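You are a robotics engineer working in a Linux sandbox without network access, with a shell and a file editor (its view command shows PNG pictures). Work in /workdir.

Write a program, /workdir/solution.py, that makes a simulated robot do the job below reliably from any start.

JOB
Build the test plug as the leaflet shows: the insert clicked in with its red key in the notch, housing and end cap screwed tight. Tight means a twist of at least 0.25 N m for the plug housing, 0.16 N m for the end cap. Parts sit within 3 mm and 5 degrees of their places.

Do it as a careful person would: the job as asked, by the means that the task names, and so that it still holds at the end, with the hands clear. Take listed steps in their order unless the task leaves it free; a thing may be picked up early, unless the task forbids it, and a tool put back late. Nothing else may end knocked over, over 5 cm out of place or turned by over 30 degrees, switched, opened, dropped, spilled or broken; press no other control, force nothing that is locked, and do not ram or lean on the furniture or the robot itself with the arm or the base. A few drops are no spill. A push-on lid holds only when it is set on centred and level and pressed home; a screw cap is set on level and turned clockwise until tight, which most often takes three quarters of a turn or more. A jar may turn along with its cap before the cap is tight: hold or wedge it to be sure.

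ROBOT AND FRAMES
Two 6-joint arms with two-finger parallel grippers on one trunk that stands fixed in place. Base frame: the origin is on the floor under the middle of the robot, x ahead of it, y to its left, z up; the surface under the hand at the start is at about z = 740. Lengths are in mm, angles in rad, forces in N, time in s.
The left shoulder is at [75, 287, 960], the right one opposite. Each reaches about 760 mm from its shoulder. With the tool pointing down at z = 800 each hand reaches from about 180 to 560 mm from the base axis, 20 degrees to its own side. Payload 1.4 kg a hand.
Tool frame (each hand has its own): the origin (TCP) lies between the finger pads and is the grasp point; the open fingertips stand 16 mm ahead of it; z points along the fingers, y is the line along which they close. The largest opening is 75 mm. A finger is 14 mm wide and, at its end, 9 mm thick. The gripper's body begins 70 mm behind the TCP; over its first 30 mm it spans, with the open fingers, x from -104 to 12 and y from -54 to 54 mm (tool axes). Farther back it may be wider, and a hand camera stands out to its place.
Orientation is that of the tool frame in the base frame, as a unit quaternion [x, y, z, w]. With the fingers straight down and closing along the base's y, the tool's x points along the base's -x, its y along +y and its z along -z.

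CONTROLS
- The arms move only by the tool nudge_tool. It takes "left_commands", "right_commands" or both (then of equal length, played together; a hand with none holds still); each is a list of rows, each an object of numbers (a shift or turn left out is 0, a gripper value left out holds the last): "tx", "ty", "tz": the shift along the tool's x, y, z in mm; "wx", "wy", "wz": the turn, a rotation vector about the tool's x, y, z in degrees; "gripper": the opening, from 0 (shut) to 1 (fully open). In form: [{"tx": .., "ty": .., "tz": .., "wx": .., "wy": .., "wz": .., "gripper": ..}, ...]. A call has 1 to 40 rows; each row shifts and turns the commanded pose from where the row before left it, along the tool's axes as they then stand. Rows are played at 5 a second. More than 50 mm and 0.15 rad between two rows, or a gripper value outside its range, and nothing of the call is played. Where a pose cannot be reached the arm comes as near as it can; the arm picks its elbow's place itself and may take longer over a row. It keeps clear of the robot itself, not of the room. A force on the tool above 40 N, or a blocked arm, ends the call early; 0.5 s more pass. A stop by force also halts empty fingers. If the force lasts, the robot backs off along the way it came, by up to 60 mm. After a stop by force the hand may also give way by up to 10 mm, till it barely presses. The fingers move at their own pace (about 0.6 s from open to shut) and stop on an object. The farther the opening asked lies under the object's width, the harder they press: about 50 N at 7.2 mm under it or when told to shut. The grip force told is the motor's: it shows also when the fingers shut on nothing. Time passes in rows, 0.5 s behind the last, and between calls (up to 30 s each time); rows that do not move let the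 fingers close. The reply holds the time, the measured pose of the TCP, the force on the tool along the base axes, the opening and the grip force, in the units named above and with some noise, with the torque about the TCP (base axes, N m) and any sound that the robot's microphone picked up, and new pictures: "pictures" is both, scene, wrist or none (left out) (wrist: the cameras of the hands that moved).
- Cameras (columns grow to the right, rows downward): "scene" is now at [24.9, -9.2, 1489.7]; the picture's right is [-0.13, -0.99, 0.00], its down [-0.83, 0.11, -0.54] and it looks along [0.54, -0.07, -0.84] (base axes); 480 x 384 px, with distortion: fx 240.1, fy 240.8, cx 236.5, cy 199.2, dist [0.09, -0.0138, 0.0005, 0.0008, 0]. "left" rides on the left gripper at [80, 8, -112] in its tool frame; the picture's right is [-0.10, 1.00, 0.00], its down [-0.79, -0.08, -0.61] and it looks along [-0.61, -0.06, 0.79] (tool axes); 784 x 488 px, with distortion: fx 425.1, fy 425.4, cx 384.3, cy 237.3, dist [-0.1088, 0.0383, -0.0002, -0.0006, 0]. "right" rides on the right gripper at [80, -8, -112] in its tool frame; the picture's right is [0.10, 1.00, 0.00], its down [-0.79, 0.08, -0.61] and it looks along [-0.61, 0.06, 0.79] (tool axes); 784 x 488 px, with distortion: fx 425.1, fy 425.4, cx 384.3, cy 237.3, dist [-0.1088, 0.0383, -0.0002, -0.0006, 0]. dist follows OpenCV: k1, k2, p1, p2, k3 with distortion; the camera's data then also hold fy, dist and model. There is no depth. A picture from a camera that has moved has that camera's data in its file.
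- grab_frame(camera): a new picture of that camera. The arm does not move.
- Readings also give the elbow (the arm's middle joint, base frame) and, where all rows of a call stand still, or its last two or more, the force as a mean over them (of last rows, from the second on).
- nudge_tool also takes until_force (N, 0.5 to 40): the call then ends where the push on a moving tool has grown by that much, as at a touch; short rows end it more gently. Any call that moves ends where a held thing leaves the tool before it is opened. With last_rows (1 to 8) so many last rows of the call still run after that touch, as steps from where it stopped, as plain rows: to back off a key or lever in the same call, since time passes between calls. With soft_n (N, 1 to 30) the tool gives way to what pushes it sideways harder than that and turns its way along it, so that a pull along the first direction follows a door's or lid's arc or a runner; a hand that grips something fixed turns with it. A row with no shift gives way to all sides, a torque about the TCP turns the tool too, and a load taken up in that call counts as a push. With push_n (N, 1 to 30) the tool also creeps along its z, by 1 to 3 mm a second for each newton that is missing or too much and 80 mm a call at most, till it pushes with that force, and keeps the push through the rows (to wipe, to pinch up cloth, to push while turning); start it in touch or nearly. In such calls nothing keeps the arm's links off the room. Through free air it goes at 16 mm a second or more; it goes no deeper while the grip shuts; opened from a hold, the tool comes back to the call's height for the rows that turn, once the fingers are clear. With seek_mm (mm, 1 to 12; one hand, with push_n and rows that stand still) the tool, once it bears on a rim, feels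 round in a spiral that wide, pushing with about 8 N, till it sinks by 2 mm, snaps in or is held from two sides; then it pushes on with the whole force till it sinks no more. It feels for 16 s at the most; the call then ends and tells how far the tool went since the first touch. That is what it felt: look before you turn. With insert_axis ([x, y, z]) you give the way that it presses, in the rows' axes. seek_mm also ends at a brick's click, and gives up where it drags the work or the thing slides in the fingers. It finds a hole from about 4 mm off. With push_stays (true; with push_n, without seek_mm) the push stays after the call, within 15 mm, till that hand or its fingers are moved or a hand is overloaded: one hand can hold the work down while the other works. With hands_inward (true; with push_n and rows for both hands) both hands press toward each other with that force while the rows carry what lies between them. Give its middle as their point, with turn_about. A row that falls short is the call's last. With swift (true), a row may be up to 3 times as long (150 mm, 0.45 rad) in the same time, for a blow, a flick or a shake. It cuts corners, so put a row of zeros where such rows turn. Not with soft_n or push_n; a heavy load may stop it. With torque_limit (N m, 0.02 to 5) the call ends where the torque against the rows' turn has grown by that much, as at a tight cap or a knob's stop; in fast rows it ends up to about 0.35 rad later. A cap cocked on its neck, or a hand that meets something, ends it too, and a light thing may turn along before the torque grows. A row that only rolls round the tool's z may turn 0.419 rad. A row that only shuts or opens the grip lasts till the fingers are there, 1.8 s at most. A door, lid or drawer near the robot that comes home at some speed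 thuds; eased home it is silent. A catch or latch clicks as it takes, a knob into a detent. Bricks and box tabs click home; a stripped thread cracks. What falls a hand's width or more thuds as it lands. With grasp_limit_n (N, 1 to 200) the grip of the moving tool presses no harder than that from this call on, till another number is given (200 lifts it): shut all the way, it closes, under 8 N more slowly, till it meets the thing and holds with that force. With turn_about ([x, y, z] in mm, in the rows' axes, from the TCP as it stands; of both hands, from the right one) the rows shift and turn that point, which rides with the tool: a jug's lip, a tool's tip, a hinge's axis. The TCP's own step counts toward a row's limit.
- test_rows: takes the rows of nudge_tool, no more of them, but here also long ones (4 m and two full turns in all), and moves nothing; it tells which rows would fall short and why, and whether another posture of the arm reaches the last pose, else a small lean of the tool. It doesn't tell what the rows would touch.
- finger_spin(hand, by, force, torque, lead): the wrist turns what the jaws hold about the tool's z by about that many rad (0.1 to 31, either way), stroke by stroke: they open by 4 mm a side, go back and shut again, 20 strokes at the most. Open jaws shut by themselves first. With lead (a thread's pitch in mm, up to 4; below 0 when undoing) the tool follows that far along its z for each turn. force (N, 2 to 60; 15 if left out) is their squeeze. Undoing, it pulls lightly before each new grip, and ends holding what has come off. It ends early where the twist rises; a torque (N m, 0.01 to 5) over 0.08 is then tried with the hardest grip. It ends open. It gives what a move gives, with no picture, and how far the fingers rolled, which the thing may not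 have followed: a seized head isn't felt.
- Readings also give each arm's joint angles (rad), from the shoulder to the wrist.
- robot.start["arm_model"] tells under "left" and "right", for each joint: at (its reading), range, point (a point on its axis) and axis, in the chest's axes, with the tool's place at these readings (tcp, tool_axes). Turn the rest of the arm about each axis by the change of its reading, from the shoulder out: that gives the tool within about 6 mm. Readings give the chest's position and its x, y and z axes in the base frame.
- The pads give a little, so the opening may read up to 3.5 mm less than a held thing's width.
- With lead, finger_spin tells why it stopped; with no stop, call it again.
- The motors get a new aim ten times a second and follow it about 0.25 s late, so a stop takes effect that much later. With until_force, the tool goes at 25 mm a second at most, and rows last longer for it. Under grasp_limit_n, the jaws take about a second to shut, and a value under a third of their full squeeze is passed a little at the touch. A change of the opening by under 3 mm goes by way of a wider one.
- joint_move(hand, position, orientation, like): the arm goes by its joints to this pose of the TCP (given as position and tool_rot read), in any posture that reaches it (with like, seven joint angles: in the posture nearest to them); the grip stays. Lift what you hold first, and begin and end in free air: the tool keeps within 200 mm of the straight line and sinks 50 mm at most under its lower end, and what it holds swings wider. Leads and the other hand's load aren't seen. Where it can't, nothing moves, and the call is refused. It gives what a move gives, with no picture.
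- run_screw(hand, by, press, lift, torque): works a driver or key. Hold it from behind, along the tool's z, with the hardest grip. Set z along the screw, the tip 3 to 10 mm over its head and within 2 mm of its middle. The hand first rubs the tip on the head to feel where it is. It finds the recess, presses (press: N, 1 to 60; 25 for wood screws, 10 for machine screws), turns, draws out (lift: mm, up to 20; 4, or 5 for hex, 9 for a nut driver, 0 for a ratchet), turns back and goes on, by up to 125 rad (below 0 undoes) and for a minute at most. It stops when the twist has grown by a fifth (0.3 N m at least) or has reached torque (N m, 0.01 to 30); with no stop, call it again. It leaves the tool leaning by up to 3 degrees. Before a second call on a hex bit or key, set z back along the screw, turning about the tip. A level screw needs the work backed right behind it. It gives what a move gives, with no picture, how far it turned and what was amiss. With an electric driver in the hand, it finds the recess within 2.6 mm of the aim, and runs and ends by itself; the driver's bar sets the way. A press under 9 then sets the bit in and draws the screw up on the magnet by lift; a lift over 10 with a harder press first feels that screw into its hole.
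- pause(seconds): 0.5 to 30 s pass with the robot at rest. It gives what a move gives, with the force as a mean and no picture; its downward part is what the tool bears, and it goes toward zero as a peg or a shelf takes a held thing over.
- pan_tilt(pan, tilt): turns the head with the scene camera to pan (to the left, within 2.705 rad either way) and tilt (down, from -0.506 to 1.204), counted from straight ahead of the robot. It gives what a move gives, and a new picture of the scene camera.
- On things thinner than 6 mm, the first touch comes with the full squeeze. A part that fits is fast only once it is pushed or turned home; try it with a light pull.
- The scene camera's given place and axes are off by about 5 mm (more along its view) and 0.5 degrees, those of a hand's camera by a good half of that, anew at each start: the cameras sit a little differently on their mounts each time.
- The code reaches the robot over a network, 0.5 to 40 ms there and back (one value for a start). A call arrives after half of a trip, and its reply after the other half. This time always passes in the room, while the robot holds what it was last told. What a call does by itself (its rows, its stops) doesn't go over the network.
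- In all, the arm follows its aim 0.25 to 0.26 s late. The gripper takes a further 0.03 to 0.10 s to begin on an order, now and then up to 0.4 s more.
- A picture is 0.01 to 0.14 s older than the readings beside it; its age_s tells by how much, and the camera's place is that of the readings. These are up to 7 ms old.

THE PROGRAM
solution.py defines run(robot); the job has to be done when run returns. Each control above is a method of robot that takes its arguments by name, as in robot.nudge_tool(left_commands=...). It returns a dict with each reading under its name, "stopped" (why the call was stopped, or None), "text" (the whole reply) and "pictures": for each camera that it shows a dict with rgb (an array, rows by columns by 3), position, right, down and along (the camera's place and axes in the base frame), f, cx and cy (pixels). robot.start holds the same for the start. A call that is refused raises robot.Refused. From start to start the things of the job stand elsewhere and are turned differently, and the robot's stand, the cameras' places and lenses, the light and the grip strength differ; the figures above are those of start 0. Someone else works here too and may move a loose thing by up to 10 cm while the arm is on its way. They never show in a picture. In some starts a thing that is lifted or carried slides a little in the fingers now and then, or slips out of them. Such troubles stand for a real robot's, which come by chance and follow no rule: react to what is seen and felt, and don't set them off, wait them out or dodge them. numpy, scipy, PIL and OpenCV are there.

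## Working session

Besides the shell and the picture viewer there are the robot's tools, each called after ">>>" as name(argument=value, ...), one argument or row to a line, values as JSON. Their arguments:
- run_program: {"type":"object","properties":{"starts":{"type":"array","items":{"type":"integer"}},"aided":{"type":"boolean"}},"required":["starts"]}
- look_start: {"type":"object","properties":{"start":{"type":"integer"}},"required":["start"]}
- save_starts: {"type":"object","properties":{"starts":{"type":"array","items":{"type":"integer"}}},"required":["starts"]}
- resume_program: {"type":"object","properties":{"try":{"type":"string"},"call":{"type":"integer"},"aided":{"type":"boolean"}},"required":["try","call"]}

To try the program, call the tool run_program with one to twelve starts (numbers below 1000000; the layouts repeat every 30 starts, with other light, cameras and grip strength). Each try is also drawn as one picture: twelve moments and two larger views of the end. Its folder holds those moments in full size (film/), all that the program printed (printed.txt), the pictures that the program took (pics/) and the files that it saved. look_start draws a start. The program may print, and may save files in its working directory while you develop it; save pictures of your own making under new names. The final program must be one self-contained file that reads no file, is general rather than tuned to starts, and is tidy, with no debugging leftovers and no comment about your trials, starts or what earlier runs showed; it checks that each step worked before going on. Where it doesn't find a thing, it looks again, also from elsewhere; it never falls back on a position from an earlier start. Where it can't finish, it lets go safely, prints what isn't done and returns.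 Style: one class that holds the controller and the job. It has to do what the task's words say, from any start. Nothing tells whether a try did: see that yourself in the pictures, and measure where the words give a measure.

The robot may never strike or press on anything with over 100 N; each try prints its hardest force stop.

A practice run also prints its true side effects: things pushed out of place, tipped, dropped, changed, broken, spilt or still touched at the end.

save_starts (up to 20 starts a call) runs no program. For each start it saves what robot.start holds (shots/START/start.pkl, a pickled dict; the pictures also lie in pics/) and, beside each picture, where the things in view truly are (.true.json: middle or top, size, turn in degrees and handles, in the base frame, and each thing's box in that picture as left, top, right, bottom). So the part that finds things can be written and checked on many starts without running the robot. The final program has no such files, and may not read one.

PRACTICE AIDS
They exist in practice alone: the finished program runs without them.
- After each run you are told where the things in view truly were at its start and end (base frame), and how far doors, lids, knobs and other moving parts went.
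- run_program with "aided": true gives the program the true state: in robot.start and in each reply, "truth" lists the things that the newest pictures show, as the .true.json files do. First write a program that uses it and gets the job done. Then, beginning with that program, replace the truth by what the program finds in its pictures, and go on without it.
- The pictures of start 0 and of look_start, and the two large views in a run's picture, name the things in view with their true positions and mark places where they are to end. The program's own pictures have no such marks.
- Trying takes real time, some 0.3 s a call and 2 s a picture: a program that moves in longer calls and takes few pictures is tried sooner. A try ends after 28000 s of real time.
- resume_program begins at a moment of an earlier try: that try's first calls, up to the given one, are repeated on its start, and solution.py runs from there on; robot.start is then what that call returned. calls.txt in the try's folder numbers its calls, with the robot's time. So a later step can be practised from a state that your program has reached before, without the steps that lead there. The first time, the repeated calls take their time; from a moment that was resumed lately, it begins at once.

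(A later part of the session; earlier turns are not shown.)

>>> run_program(
  starts=[336,337,338,339,340,341,342,343,344,345,346,347],
)

```text
start 336: the program ran to its end; ended at 796 s after 273 calls; force stops 0; side effects: none; picture: runs/067_start336/film.png
truly, at the start (base frame, mm): sealing ring middle [523.0, -99.0, 757.0], turned -135.0 degrees; spacer sleeve middle [309.0, -125.0, 751.0], turned 2.0 degrees; contact insert middle [622.0, 151.0, 765.0], turned 102.0 degrees; plug housing middle [518.0, 96.0, 771.0], turned 45.0 degrees; end cap middle [273.0, -199.0, 750.0], turned -71.0 degrees; peg board middle [523.0, -99.0, 747.0], turned -135.0 degrees
truly, at the end (base frame, mm): plug housing middle [424.0, 0.0, 837.0], turned 164.0 degrees; end cap middle [424.0, 0.0, 866.0], turned -78.0 degrees; terminal block middle [322.0, -685.0, 753.0], turned -140.0 degrees; bench bin middle [354.0, -721.0, 782.0], turned -135.0 degrees; terminal block middle [385.0, -757.0, 753.0], turned -130.0 degrees

start 337: the program ran to its end; ended at 880 s after 310 calls; force stops 0; side effects: none; picture: runs/067_start337/film.png
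truly, at the start (base frame, mm): sealing ring middle [523.0, -28.0, 757.0], turned -135.0 degrees; spacer sleeve middle [720.0, 178.0, 751.0], turned 145.0 degrees; contact insert middle [562.0, -95.0, 765.0], turned -128.0 degrees; plug housing middle [397.0, -46.0, 771.0], turned -176.0 degrees; end cap middle [508.0, -142.0, 750.0], turned -37.0 degrees; peg board middle [523.0, -28.0, 747.0], turned -135.0 degrees; leaflet middle [687.0, -172.0, 873.0], turned -139.0 degrees
truly, at the end (base frame, mm): sealing ring middle [424.0, 71.0, 804.0], turned -164.0 degrees; plug housing middle [424.0, 71.0, 837.0], turned -52.0 degrees; end cap middle [424.0, 71.0, 866.0], turned 110.0 degrees; terminal block middle [322.0, -614.0, 753.0], turned -140.0 degrees; bench bin middle [354.0, -650.0, 782.0], turned -135.0 degrees; terminal block middle [386.0, -687.0, 753.0], turned -130.0 degrees

start 338: the program ran to its end; ended at 811 s after 277 calls; force stops 0; side effects: none; picture: runs/067_start338/film.png
truly, at the start (base frame, mm): sealing ring middle [428.0, -91.0, 757.0], turned -140.0 degrees; spacer sleeve middle [385.0, -184.0, 755.0], turned 92.0 degrees; contact insert middle [292.0, -123.0, 753.0], turned 39.0 degrees; plug housing middle [432.0, -226.0, 771.0], turned 32.0 degrees; end cap middle [571.0, 161.0, 750.0], turned -166.0 degrees; peg board middle [428.0, -91.0, 747.0], turned -140.0 degrees; leaflet middle [645.0, -236.0, 873.0], turned -133.0 degrees
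truly, at the end (base frame, mm): sealing ring middle [424.0, 72.0, 804.0], turned -169.0 degrees; plug housing middle [424.0, 71.0, 837.0], turned -97.0 degrees; end cap middle [424.0, 71.0, 866.0], turned -165.0 degrees; terminal block middle [322.0, -614.0, 753.0], turned -140.0 degrees; bench bin middle [354.0, -650.0, 782.0], turned -135.0 degrees; terminal block middle [386.0, -687.0, 753.0], turned -130.0 degrees

start 339: the program ran to its end; ended at 734 s after 271 calls; force stops 0; side effects: none; picture: runs/067_start339/film.png
truly, at the start (base frame, mm): sealing ring middle [523.0, -281.0, 757.0], turned -140.0 degrees; spacer sleeve middle [498.0, -334.0, 757.0], turned 106.0 degrees; contact insert middle [364.0, -414.0, 752.0], turned -57.0 degrees; plug housing middle [682.0, -106.0, 771.0], turned -63.0 degrees; end cap middle [449.0, -213.0, 750.0], turned 124.0 degrees; peg board middle [523.0, -281.0, 747.0], turned -140.0 degrees; leaflet middle [641.0, -422.0, 873.0], turned -136.0 degrees
truly, at the end (base frame, mm): sealing ring middle [424.0, -141.0, 804.0], turned -10.0 degrees; spacer sleeve middle [425.0, -141.0, 841.0], turned -14.0 degrees; contact insert middle [423.0, -140.0, 817.0], turned -135.0 degrees; plug housing middle [424.0, -141.0, 837.0], turned 62.0 degrees; end cap middle [424.0, -141.0, 866.0], turned -101.0 degrees

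start 340: the program ran to its end; ended at 770 s after 252 calls; force stops 0; side effects: none; picture: runs/067_start340/film.png
truly, at the start (base frame, mm): sealing ring middle [501.0, -66.0, 757.0], turned -132.0 degrees; spacer sleeve middle [291.0, -120.0, 751.0], turned 32.0 degrees; contact insert middle [514.0, 121.0, 765.0], turned -12.0 degrees; plug housing middle [475.0, -168.0, 775.0], turned -143.0 degrees; end cap middle [627.0, 91.0, 750.0], turned 4.0 degrees; peg board middle [501.0, -66.0, 747.0], turned -132.0 degrees; leaflet middle [662.0, -178.0, 873.0], turned -133.0 degrees
truly, at the end (base frame, mm): sealing ring middle [389.0, 35.0, 804.0], turned 64.0 degrees; plug housing middle [389.0, 35.0, 837.0], turned 29.0 degrees; end cap middle [389.0, 35.0, 866.0], turned 50.0 degrees; terminal block middle [287.0, -650.0, 753.0], turned -140.0 degrees; bench bin middle [318.0, -686.0, 782.0], turned -135.0 degrees; terminal block middle [350.0, -722.0, 753.0], turned -130.0 degrees

start 341: the program ran to its end; ended at 773 s after 275 calls; force stops 0; side effects: none; picture: runs/067_start341/film.png
truly, at the start (base frame, mm): sealing ring middle [492.0, -6.0, 757.0], turned -139.0 degrees; spacer sleeve middle [602.0, -33.0, 751.0], turned -54.0 degrees; contact insert middle [552.0, -90.0, 765.0], turned -128.0 degrees; plug housing middle [398.0, -44.0, 777.0], turned -33.0 degrees; end cap middle [353.0, -96.0, 755.0], turned 29.0 degrees; peg board middle [492.0, -6.0, 747.0], turned -139.0 degrees
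truly, at the end (base frame, mm): sealing ring middle [460.0, 106.0, 804.0], turned -170.0 degrees; plug housing middle [460.0, 106.0, 837.0], turned -28.0 degrees; end cap middle [460.0, 106.0, 866.0], turned -105.0 degrees; terminal block middle [357.0, -579.0, 753.0], turned -140.0 degrees; bench bin middle [389.0, -615.0, 782.0], turned -135.0 degrees; terminal block middle [421.0, -651.0, 753.0], turned -130.0 degrees

start 342: the program ran to its end; ended at 871 s after 299 calls; force stops 0; side effects: none; picture: runs/067_start342/film.png
truly, at the start (base frame, mm): sealing ring middle [529.0, -191.0, 757.0], turned -130.0 degrees; spacer sleeve middle [534.0, -59.0, 751.0], turned 179.0 degrees; contact insert middle [522.0, 34.0, 765.0], turned 95.0 degrees; plug housing middle [416.0, -275.0, 777.0], turned -53.0 degrees; end cap middle [412.0, -176.0, 750.0], turned 33.0 degrees; peg board middle [529.0, -191.0, 747.0], turned -130.0 degrees; leaflet middle [687.0, -316.0, 873.0], turned -126.0 degrees
truly, at the end (base frame, mm): sealing ring middle [424.0, -71.0, 804.0], turned 5.0 degrees; contact insert middle [423.0, -70.0, 817.0], turned -135.0 degrees; plug housing middle [424.0, -71.0, 837.0], turned -109.0 degrees; end cap middle [424.0, -71.0, 866.0], turned 32.0 degrees; terminal block middle [322.0, -756.0, 753.0], turned -140.0 degrees; bench bin middle [354.0, -792.0, 782.0], turned -135.0 degrees

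start 343: the program ran to its end; ended at 993 s after 373 calls; force stops 0; side effects: none; picture: runs/067_start343/film.png
truly, at the start (base frame, mm): sealing ring middle [500.0, -178.0, 757.0], turned -135.0 degrees; spacer sleeve middle [450.0, -152.0, 751.0], turned 159.0 degrees; contact insert middle [340.0, -57.0, 765.0], turned -40.0 degrees; plug housing middle [685.0, -8.0, 771.0], turned -138.0 degrees; end cap middle [359.0, -278.0, 754.0], turned -54.0 degrees; peg board middle [500.0, -178.0, 747.0], turned -135.0 degrees; leaflet middle [550.0, -402.0, 873.0], turned -140.0 degrees
truly, at the end (base frame, mm): plug housing middle [389.0, -106.0, 837.0], turned 0.0 degrees; end cap middle [389.0, -106.0, 866.0], turned -103.0 degrees; terminal block middle [286.0, -791.0, 753.0], turned -140.0 degrees; leaflet middle [550.0, -402.0, 873.0], turned -140.0 degrees; bench bin middle [318.0, -827.0, 782.0], turned -135.0 degrees

start 344: the program ran to its end; ended at 796 s after 287 calls; force stops 0; side effects: none; picture: runs/067_start344/film.png
truly, at the start (base frame, mm): sealing ring middle [577.0, -3.0, 757.0], turned -141.0 degrees; spacer sleeve middle [439.0, -196.0, 751.0], turned -140.0 degrees; contact insert middle [691.0, 222.0, 765.0], turned -64.0 degrees; plug housing middle [501.0, 229.0, 771.0], turned 151.0 degrees; end cap middle [624.0, 154.0, 750.0], turned -98.0 degrees; peg board middle [577.0, -3.0, 747.0], turned -141.0 degrees
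truly, at the end (base frame, mm): sealing ring middle [460.0, 106.0, 804.0], turned -171.0 degrees; plug housing middle [460.0, 106.0, 837.0], turned -84.0 degrees; end cap middle [460.0, 106.0, 866.0], turned -143.0 degrees; terminal block middle [357.0, -579.0, 753.0], turned -140.0 degrees; bench bin middle [389.0, -615.0, 782.0], turned -135.0 degrees; terminal block middle [421.0, -651.0, 753.0], turned -130.0 degrees

start 345: the program ran to its end; ended at 730 s after 258 calls; force stops 0; side effects: none; picture: runs/067_start345/film.png
truly, at the start (base frame, mm): sealing ring middle [423.0, -123.0, 757.0], turned -136.0 degrees; spacer sleeve middle [602.0, -20.0, 751.0], turned -177.0 degrees; contact insert middle [569.0, 36.0, 765.0], turned 167.0 degrees; plug housing middle [471.0, 87.0, 771.0], turned -2.0 degrees; end cap middle [350.0, -256.0, 754.0], turned -154.0 degrees; terminal block middle [251.0, -685.0, 753.0], turned -140.0 degrees; bench bin middle [283.0, -721.0, 782.0], turned -135.0 degrees; peg board middle [423.0, -123.0, 747.0], turned -136.0 degrees; terminal block middle [315.0, -757.0, 753.0], turned -130.0 degrees; leaflet middle [557.0, -263.0, 873.0], turned -137.0 degrees
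truly, at the end (base frame, mm): sealing ring middle [354.0, 0.0, 804.0], turned -2.0 degrees; spacer sleeve middle [354.0, 0.0, 841.0], turned 1.0 degrees; contact insert middle [353.0, 1.0, 817.0], turned -135.0 degrees; plug housing middle [354.0, 0.0, 837.0], turned 167.0 degrees; end cap middle [354.0, 0.0, 866.0], turned -95.0 degrees; terminal block middle [251.0, -685.0, 753.0], turned -140.0 degrees; bench bin middle [283.0, -721.0, 782.0], turned -135.0 degrees; terminal block middle [315.0, -757.0, 753.0], turned -130.0 degrees

start 346: the program ran to its end; ended at 690 s after 247 calls; force stops 0; side effects: none; picture: runs/067_start346/film.png
truly, at the start (base frame, mm): sealing ring middle [453.0, -170.0, 757.0], turned -135.0 degrees; spacer sleeve middle [300.0, -189.0, 751.0], turned 95.0 degrees; contact insert middle [518.0, 23.0, 765.0], turned 47.0 degrees; plug housing middle [406.0, 29.0, 771.0], turned -68.0 degrees; end cap middle [344.0, -239.0, 756.0], turned 58.0 degrees; peg board middle [453.0, -170.0, 747.0], turned -135.0 degrees; leaflet middle [558.0, -375.0, 873.0], turned -119.0 degrees
truly, at the end (base frame, mm): sealing ring middle [353.0, -70.0, 804.0], turned -4.0 degrees; spacer sleeve middle [354.0, -71.0, 841.0], turned -130.0 degrees; contact insert middle [353.0, -70.0, 817.0], turned -136.0 degrees; plug housing middle [354.0, -71.0, 837.0], turned 132.0 degrees; end cap middle [354.0, -71.0, 866.0], turned -168.0 degrees; terminal block middle [251.0, -756.0, 753.0], turned -140.0 degrees; bench bin middle [283.0, -792.0, 782.0], turned -135.0 degrees; leaflet middle [558.0, -375.0, 873.0], turned -119.0 degrees

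start 347: the program ran to its end; ended at 727 s after 262 calls; force stops 0; side effects: none; picture: runs/067_start347/film.png
truly, at the start (base frame, mm): sealing ring middle [523.0, -170.0, 757.0], turned -135.0 degrees; spacer sleeve middle [605.0, -189.0, 751.0], turned -91.0 degrees; contact insert middle [524.0, -78.0, 765.0], turned -73.0 degrees; plug housing middle [352.0, -134.0, 771.0], turned 84.0 degrees; end cap middle [692.0, -28.0, 750.0], turned -24.0 degrees; peg board middle [523.0, -170.0, 747.0], turned -135.0 degrees; leaflet middle [730.0, -262.0, 873.0], turned -131.0 degrees
truly, at the end (base frame, mm): sealing ring middle [424.0, -71.0, 804.0], turned 22.0 degrees; plug housing middle [424.0, -71.0, 837.0], turned -86.0 degrees; end cap middle [424.0, -71.0, 866.0], turned -36.0 degrees; bench bin middle [354.0, -792.0, 782.0], turned -135.0 degrees
```

```bash
cd /workdir && for d in runs/067_*; do echo "$d: [$(cat $d/printed.txt)]"; done; ls runs/067_start336
```

```text
runs/067_start336: []
runs/067_start337: []
runs/067_start338: []
runs/067_start339: []
runs/067_start340: []
runs/067_start341: []
runs/067_start342: []
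runs/067_start343: []
runs/067_start344: []
runs/067_start345: []
runs/067_start346: []
runs/067_start347: []
calls.txt
film
film.png
pics
printed.txt
solution.py
```

View /workdir/runs/067_start343/film.png

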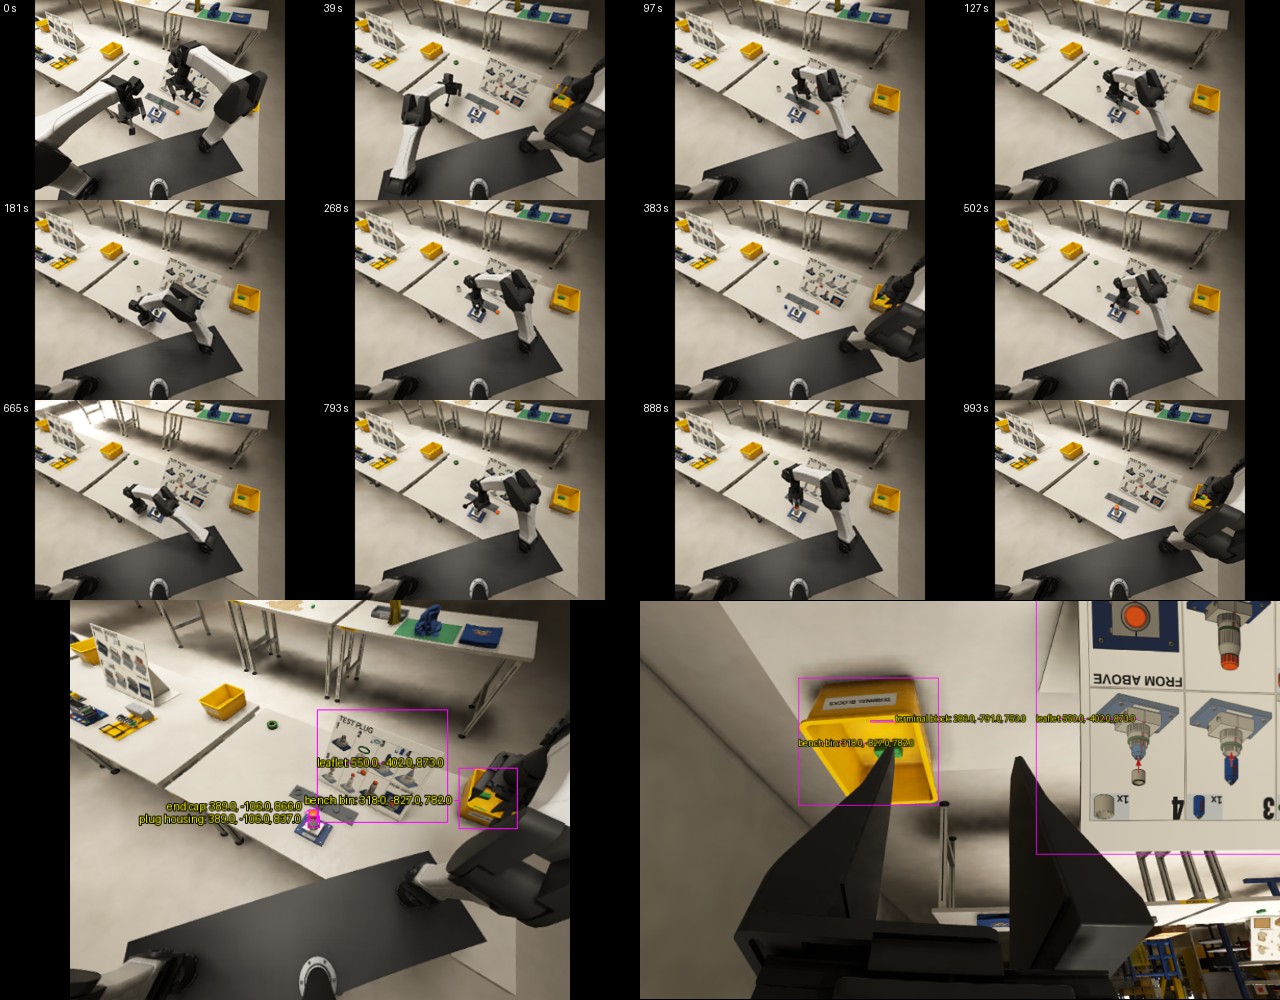

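```bash
cd /workdir; head -c 1500 runs/067_start343/calls.txt; echo; grep -il -E "left the tool|thud|crack" runs/067_*/calls.txt; ls runs/067_start343/pics | head; 
```

```text
1 7.0 s nudge_tool
2 11.8 s nudge_tool
3 11.8 s grab_frame
4 13.4 s grab_frame
5 21.9 s nudge_tool
6 21.9 s grab_frame
7 28.6 s nudge_tool
8 28.6 s grab_frame
9 33.3 s nudge_tool
10 33.3 s grab_frame
11 39.5 s nudge_tool
12 39.5 s grab_frame
13 54.4 s nudge_tool
14 60.0 s nudge_tool
15 60.0 s grab_frame
16 66.3 s nudge_tool
17 66.3 s grab_frame
18 74.7 s nudge_tool
19 74.7 s grab_frame
20 83.2 s nudge_tool
21 83.2 s grab_frame
22 96.7 s nudge_tool
23 96.8 s grab_frame
24 105.2 s nudge_tool
25 105.2 s grab_frame
26 108.3 s nudge_tool
27 108.3 s grab_frame
28 111.2 s nudge_tool
29 111.3 s grab_frame
30 112.6 s nudge_tool
31 116.5 s nudge_tool
32 120.5 s nudge_tool
33 122.5 s nudge_tool
34 126.9 s nudge_tool
35 130.4 s nudge_tool
36 130.4 s grab_frame
37 134.7 s nudge_tool
38 134.7 s grab_frame
39 139.5 s nudge_tool
40 139.5 s grab_frame
41 142.3 s nudge_tool
42 142.3 s grab_frame
43 143.4 s nudge_tool
44 144.6 s nudge_tool
45 146.1 s nudge_tool
46 146.1 s grab_frame
47 153.1 s nudge_tool
48 153.1 s grab_frame
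49 160.5 s nudge_tool
50 160.5 s grab_frame
51 170.8 s nudge_tool
52 170.8 s grab_frame
53 174.1 s nudge_tool
54 174.1 s grab_frame
55 177.3 s nudge_tool
56 177.3 s grab_frame
57 178.8 s nudge_tool
58 180.8 s nudge_tool
59 183.9 s nudge_tool
60 187.4 s nudge_tool
61 187.4 s grab_frame
62 193.0 s nudge_tool
63 193.0 s grab_frame
64 197.9 s nudge_tool
65 197.9 s grab_frame
66 202.9 s nudge_tool
67 203.0 s grab_frame
68 207.9 s nudge_tool
69 207.9 s grab_frame
70 212.7 s nudg
000_left.json
000_left.png
000_right.json
000_right.png
000_scene.json
000_scene.png
004_scene.json
004_scene.png
005_scene.json
005_scene.png
```

>>> run_program(
  starts=[348,349,350,351,352,353,354,355,356,357,358,359],
)

```text
start 348: the program ran to its end; ended at 804 s after 285 calls; force stops 0; side effects: none; picture: runs/068_start348/film.png
truly, at the start (base frame, mm): sealing ring middle [559.0, 7.0, 757.0], turned -135.0 degrees; spacer sleeve middle [556.0, 151.0, 751.0], turned -24.0 degrees; contact insert middle [466.0, 206.0, 765.0], turned -31.0 degrees; plug housing middle [376.0, -173.0, 771.0], turned 147.0 degrees; end cap middle [494.0, -170.0, 750.0], turned -12.0 degrees; terminal block middle [357.0, -579.0, 753.0], turned -140.0 degrees; bench bin middle [389.0, -615.0, 782.0], turned -135.0 degrees; terminal block middle [421.0, -651.0, 753.0], turned -130.0 degrees
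truly, at the end (base frame, mm): sealing ring middle [460.0, 106.0, 804.0], turned 7.0 degrees; plug housing middle [460.0, 106.0, 837.0], turned 122.0 degrees; end cap middle [460.0, 106.0, 866.0], turned 44.0 degrees; terminal block middle [357.0, -579.0, 753.0], turned -140.0 degrees; bench bin middle [389.0, -615.0, 782.0], turned -135.0 degrees; terminal block middle [421.0, -651.0, 753.0], turned -130.0 degrees

start 349: the program ran to its end; ended at 703 s after 251 calls; force stops 0; side effects: none; picture: runs/068_start349/film.png
truly, at the start (base frame, mm): sealing ring middle [575.0, 9.0, 757.0], turned -128.0 degrees; spacer sleeve middle [592.0, 84.0, 757.0], turned -143.0 degrees; contact insert middle [348.0, 90.0, 765.0], turned -83.0 degrees; plug housing middle [480.0, -37.0, 775.0], turned 27.0 degrees; end cap middle [366.0, -29.0, 750.0], turned 171.0 degrees; terminal block middle [322.0, -614.0, 753.0], turned -140.0 degrees; bench bin middle [354.0, -650.0, 782.0], turned -135.0 degrees; terminal block middle [386.0, -687.0, 753.0], turned -130.0 degrees; peg board middle [575.0, 9.0, 747.0], turned -128.0 degrees
truly, at the end (base frame, mm): sealing ring middle [424.0, 70.0, 804.0], turned -157.0 degrees; plug housing middle [424.0, 71.0, 837.0], turned -112.0 degrees; end cap middle [424.0, 71.0, 866.0], turned -56.0 degrees; terminal block middle [322.0, -614.0, 753.0], turned -140.0 degrees; bench bin middle [354.0, -650.0, 782.0], turned -135.0 degrees; terminal block middle [386.0, -687.0, 753.0], turned -130.0 degrees

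start 350: the program ran to its end; ended at 746 s after 258 calls; force stops 0; side effects: none; picture: runs/068_start350/film.png
truly, at the start (base frame, mm): sealing ring middle [507.0, -7.0, 757.0], turned -140.0 degrees; spacer sleeve middle [327.0, -168.0, 751.0], turned 103.0 degrees; contact insert middle [631.0, 64.0, 771.0], turned -162.0 degrees; plug housing middle [323.0, 7.0, 771.0], turned 61.0 degrees; end cap middle [592.0, 191.0, 750.0], turned -64.0 degrees; peg board middle [507.0, -7.0, 747.0], turned -140.0 degrees; leaflet middle [625.0, -199.0, 873.0], turned -132.0 degrees
truly, at the end (base frame, mm): sealing ring middle [424.0, 71.0, 804.0], turned -167.0 degrees; plug housing middle [424.0, 71.0, 837.0], turned -171.0 degrees; end cap middle [424.0, 71.0, 866.0], turned -106.0 degrees; terminal block middle [322.0, -614.0, 753.0], turned -140.0 degrees; bench bin middle [354.0, -651.0, 782.0], turned -135.0 degrees; terminal block middle [385.0, -687.0, 753.0], turned -130.0 degrees

start 351: the program ran to its end; ended at 684 s after 248 calls; force stops 0; side effects: none; picture: runs/068_start351/film.png
truly, at the start (base frame, mm): sealing ring middle [582.0, -217.0, 757.0], turned -129.0 degrees; spacer sleeve middle [383.0, -337.0, 751.0], turned 167.0 degrees; contact insert middle [537.0, -134.0, 765.0], turned 114.0 degrees; plug housing middle [418.0, -206.0, 771.0], turned 128.0 degrees; end cap middle [521.0, -241.0, 756.0], turned -115.0 degrees; peg board middle [582.0, -217.0, 747.0], turned -129.0 degrees; leaflet middle [688.0, -398.0, 873.0], turned -124.0 degrees
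truly, at the end (base frame, mm): spacer sleeve middle [460.0, -106.0, 841.0], turned -60.0 degrees; contact insert middle [459.0, -105.0, 817.0], turned -136.0 degrees; plug housing middle [460.0, -106.0, 837.0], turned 88.0 degrees; end cap middle [460.0, -106.0, 866.0], turned -19.0 degrees

start 352: the program ran to its end; ended at 1147 s after 377 calls; force stops 0; side effects: none; picture: runs/068_start352/film.png
truly, at the start (base frame, mm): sealing ring middle [523.0, 99.0, 757.0], turned -45.0 degrees; spacer sleeve middle [327.0, 149.0, 751.0], turned -69.0 degrees; contact insert middle [513.0, 202.0, 753.0], turned 133.0 degrees; plug housing middle [682.0, -168.0, 771.0], turned 109.0 degrees; end cap middle [480.0, 39.0, 750.0], turned 161.0 degrees; peg board middle [523.0, 99.0, 747.0], turned -45.0 degrees; leaflet middle [609.0, 281.0, 873.0], turned -45.0 degrees
truly, at the end (base frame, mm): plug housing middle [424.0, 0.0, 837.0], turned 109.0 degrees; end cap middle [424.0, 0.0, 866.0], turned -50.0 degrees; insulating tape middle [368.0, 721.0, 749.0], turned -45.0 degrees

start 353: the program ran to its end; ended at 661 s after 253 calls; force stops 0; side effects: none; picture: runs/068_start353/film.png
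truly, at the start (base frame, mm): sealing ring middle [559.0, -205.0, 757.0], turned -135.0 degrees; spacer sleeve middle [394.0, -334.0, 751.0], turned 30.0 degrees; contact insert middle [554.0, -25.0, 765.0], turned -81.0 degrees; plug housing middle [483.0, -379.0, 771.0], turned 44.0 degrees; end cap middle [608.0, -162.0, 756.0], turned -34.0 degrees; peg board middle [559.0, -205.0, 747.0], turned -135.0 degrees
truly, at the end (base frame, mm): contact insert middle [459.0, -105.0, 817.0], turned -136.0 degrees; plug housing middle [460.0, -106.0, 837.0], turned 95.0 degrees; end cap middle [460.0, -106.0, 866.0], turned -70.0 degrees

start 354: the program ran to its end; ended at 703 s after 260 calls; force stops 0; side effects: none; picture: runs/068_start354/film.png
truly, at the start (base frame, mm): sealing ring middle [523.0, -28.0, 757.0], turned -135.0 degrees; spacer sleeve middle [648.0, 204.0, 751.0], turned -131.0 degrees; contact insert middle [567.0, 110.0, 765.0], turned 128.0 degrees; plug housing middle [496.0, 131.0, 771.0], turned -39.0 degrees; end cap middle [283.0, -78.0, 750.0], turned 98.0 degrees; peg board middle [523.0, -28.0, 747.0], turned -135.0 degrees; leaflet middle [577.0, -191.0, 873.0], turned -134.0 degrees
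truly, at the end (base frame, mm): sealing ring middle [425.0, 71.0, 804.0], turned -164.0 degrees; plug housing middle [424.0, 71.0, 837.0], turned -110.0 degrees; end cap middle [424.0, 71.0, 866.0], turned 98.0 degrees; terminal block middle [322.0, -614.0, 753.0], turned -140.0 degrees; bench bin middle [354.0, -650.0, 782.0], turned -135.0 degrees; terminal block middle [386.0, -687.0, 753.0], turned -130.0 degrees

start 355: the program ran to its end; ended at 735 s after 264 calls; force stops 0; side effects: none; picture: runs/068_start355/film.png
truly, at the start (base frame, mm): sealing ring middle [488.0, -134.0, 757.0], turned -135.0 degrees; spacer sleeve middle [309.0, -195.0, 751.0], turned -48.0 degrees; contact insert middle [324.0, -83.0, 765.0], turned 142.0 degrees; plug housing middle [465.0, -243.0, 774.0], turned 58.0 degrees; end cap middle [216.0, -229.0, 750.0], turned -32.0 degrees; peg board middle [488.0, -134.0, 747.0], turned -135.0 degrees; leaflet middle [584.0, -371.0, 873.0], turned -125.0 degrees
truly, at the end (base frame, mm): plug housing middle [389.0, -35.0, 837.0], turned -72.0 degrees; end cap middle [389.0, -35.0, 866.0], turned -121.0 degrees; terminal block middle [287.0, -720.0, 753.0], turned -140.0 degrees; bench bin middle [318.0, -757.0, 782.0], turned -135.0 degrees; terminal block middle [350.0, -793.0, 753.0], turned -130.0 degrees

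start 356: the program ran to its end; ended at 746 s after 269 calls; force stops 0; side effects: none; picture: runs/068_start356/film.png
truly, at the start (base frame, mm): sealing ring middle [523.0, -99.0, 757.0], turned -135.0 degrees; spacer sleeve middle [679.0, 79.0, 751.0], turned 24.0 degrees; contact insert middle [449.0, -211.0, 771.0], turned 19.0 degrees; plug housing middle [618.0, 156.0, 771.0], turned 23.0 degrees; end cap middle [344.0, -55.0, 750.0], turned 115.0 degrees; peg board middle [523.0, -99.0, 747.0], turned -135.0 degrees
truly, at the end (base frame, mm): sealing ring middle [424.0, 0.0, 804.0], turned 58.0 degrees; plug housing middle [424.0, 0.0, 837.0], turned -34.0 degrees; end cap middle [424.0, 0.0, 866.0], turned 69.0 degrees; terminal block middle [322.0, -685.0, 753.0], turned -140.0 degrees; bench bin middle [354.0, -721.0, 782.0], turned -135.0 degrees; terminal block middle [386.0, -757.0, 753.0], turned -130.0 degrees

start 357: the program ran to its end; ended at 645 s after 228 calls; force stops 0; side effects: none; picture: runs/068_start357/film.png
truly, at the start (base frame, mm): sealing ring middle [405.0, -134.0, 757.0], turned -136.0 degrees; spacer sleeve middle [421.0, 98.0, 751.0], turned -17.0 degrees; contact insert middle [563.0, 35.0, 765.0], turned 154.0 degrees; plug housing middle [411.0, -243.0, 771.0], turned 103.0 degrees; end cap middle [525.0, -9.0, 754.0], turned -7.0 degrees; terminal block middle [251.0, -685.0, 753.0], turned -140.0 degrees; bench bin middle [283.0, -721.0, 782.0], turned -135.0 degrees; terminal block middle [315.0, -757.0, 753.0], turned -130.0 degrees
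truly, at the end (base frame, mm): sealing ring middle [353.0, 0.0, 804.0], turned 3.0 degrees; plug housing middle [354.0, 0.0, 837.0], turned 33.0 degrees; end cap middle [354.0, 0.0, 866.0], turned 21.0 degrees; terminal block middle [251.0, -685.0, 753.0], turned -140.0 degrees; bench bin middle [283.0, -721.0, 782.0], turned -135.0 degrees; terminal block middle [315.0, -757.0, 753.0], turned -130.0 degrees

start 358: the program ran to its end; ended at 869 s after 302 calls; force stops 0; side effects: none; picture: runs/068_start358/film.png
truly, at the start (base frame, mm): sealing ring middle [612.0, -77.0, 757.0], turned -140.0 degrees; spacer sleeve middle [433.0, -123.0, 751.0], turned -88.0 degrees; contact insert middle [479.0, -71.0, 765.0], turned 163.0 degrees; plug housing middle [354.0, -20.0, 771.0], turned 1.0 degrees; end cap middle [686.0, -42.0, 756.0], turned 29.0 degrees; peg board middle [612.0, -77.0, 747.0], turned -140.0 degrees
truly, at the end (base frame, mm): sealing ring middle [459.0, 35.0, 804.0], turned -110.0 degrees; plug housing middle [460.0, 35.0, 837.0], turned 90.0 degrees; end cap middle [460.0, 35.0, 866.0], turned 69.0 degrees; terminal block middle [357.0, -650.0, 753.0], turned -140.0 degrees; bench bin middle [389.0, -686.0, 782.0], turned -135.0 degrees; terminal block middle [421.0, -722.0, 753.0], turned -130.0 degrees

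start 359: the program ran to its end; ended at 829 s after 290 calls; force stops 0; side effects: none; picture: runs/068_start359/film.png
truly, at the start (base frame, mm): sealing ring middle [523.0, -28.0, 757.0], turned -135.0 degrees; spacer sleeve middle [571.0, 138.0, 751.0], turned 13.0 degrees; contact insert middle [326.0, -2.0, 765.0], turned -85.0 degrees; plug housing middle [674.0, 25.0, 771.0], turned -75.0 degrees; end cap middle [486.0, 126.0, 750.0], turned -28.0 degrees; peg board middle [523.0, -28.0, 747.0], turned -135.0 degrees
truly, at the end (base frame, mm): sealing ring middle [424.0, 71.0, 804.0], turned -92.0 degrees; plug housing middle [424.0, 71.0, 837.0], turned -147.0 degrees; end cap middle [424.0, 71.0, 866.0], turned 150.0 degrees; terminal block middle [322.0, -614.0, 753.0], turned -140.0 degrees; bench bin middle [354.0, -651.0, 782.0], turned -135.0 degrees; terminal block middle [385.0, -687.0, 753.0], turned -130.0 degrees
```

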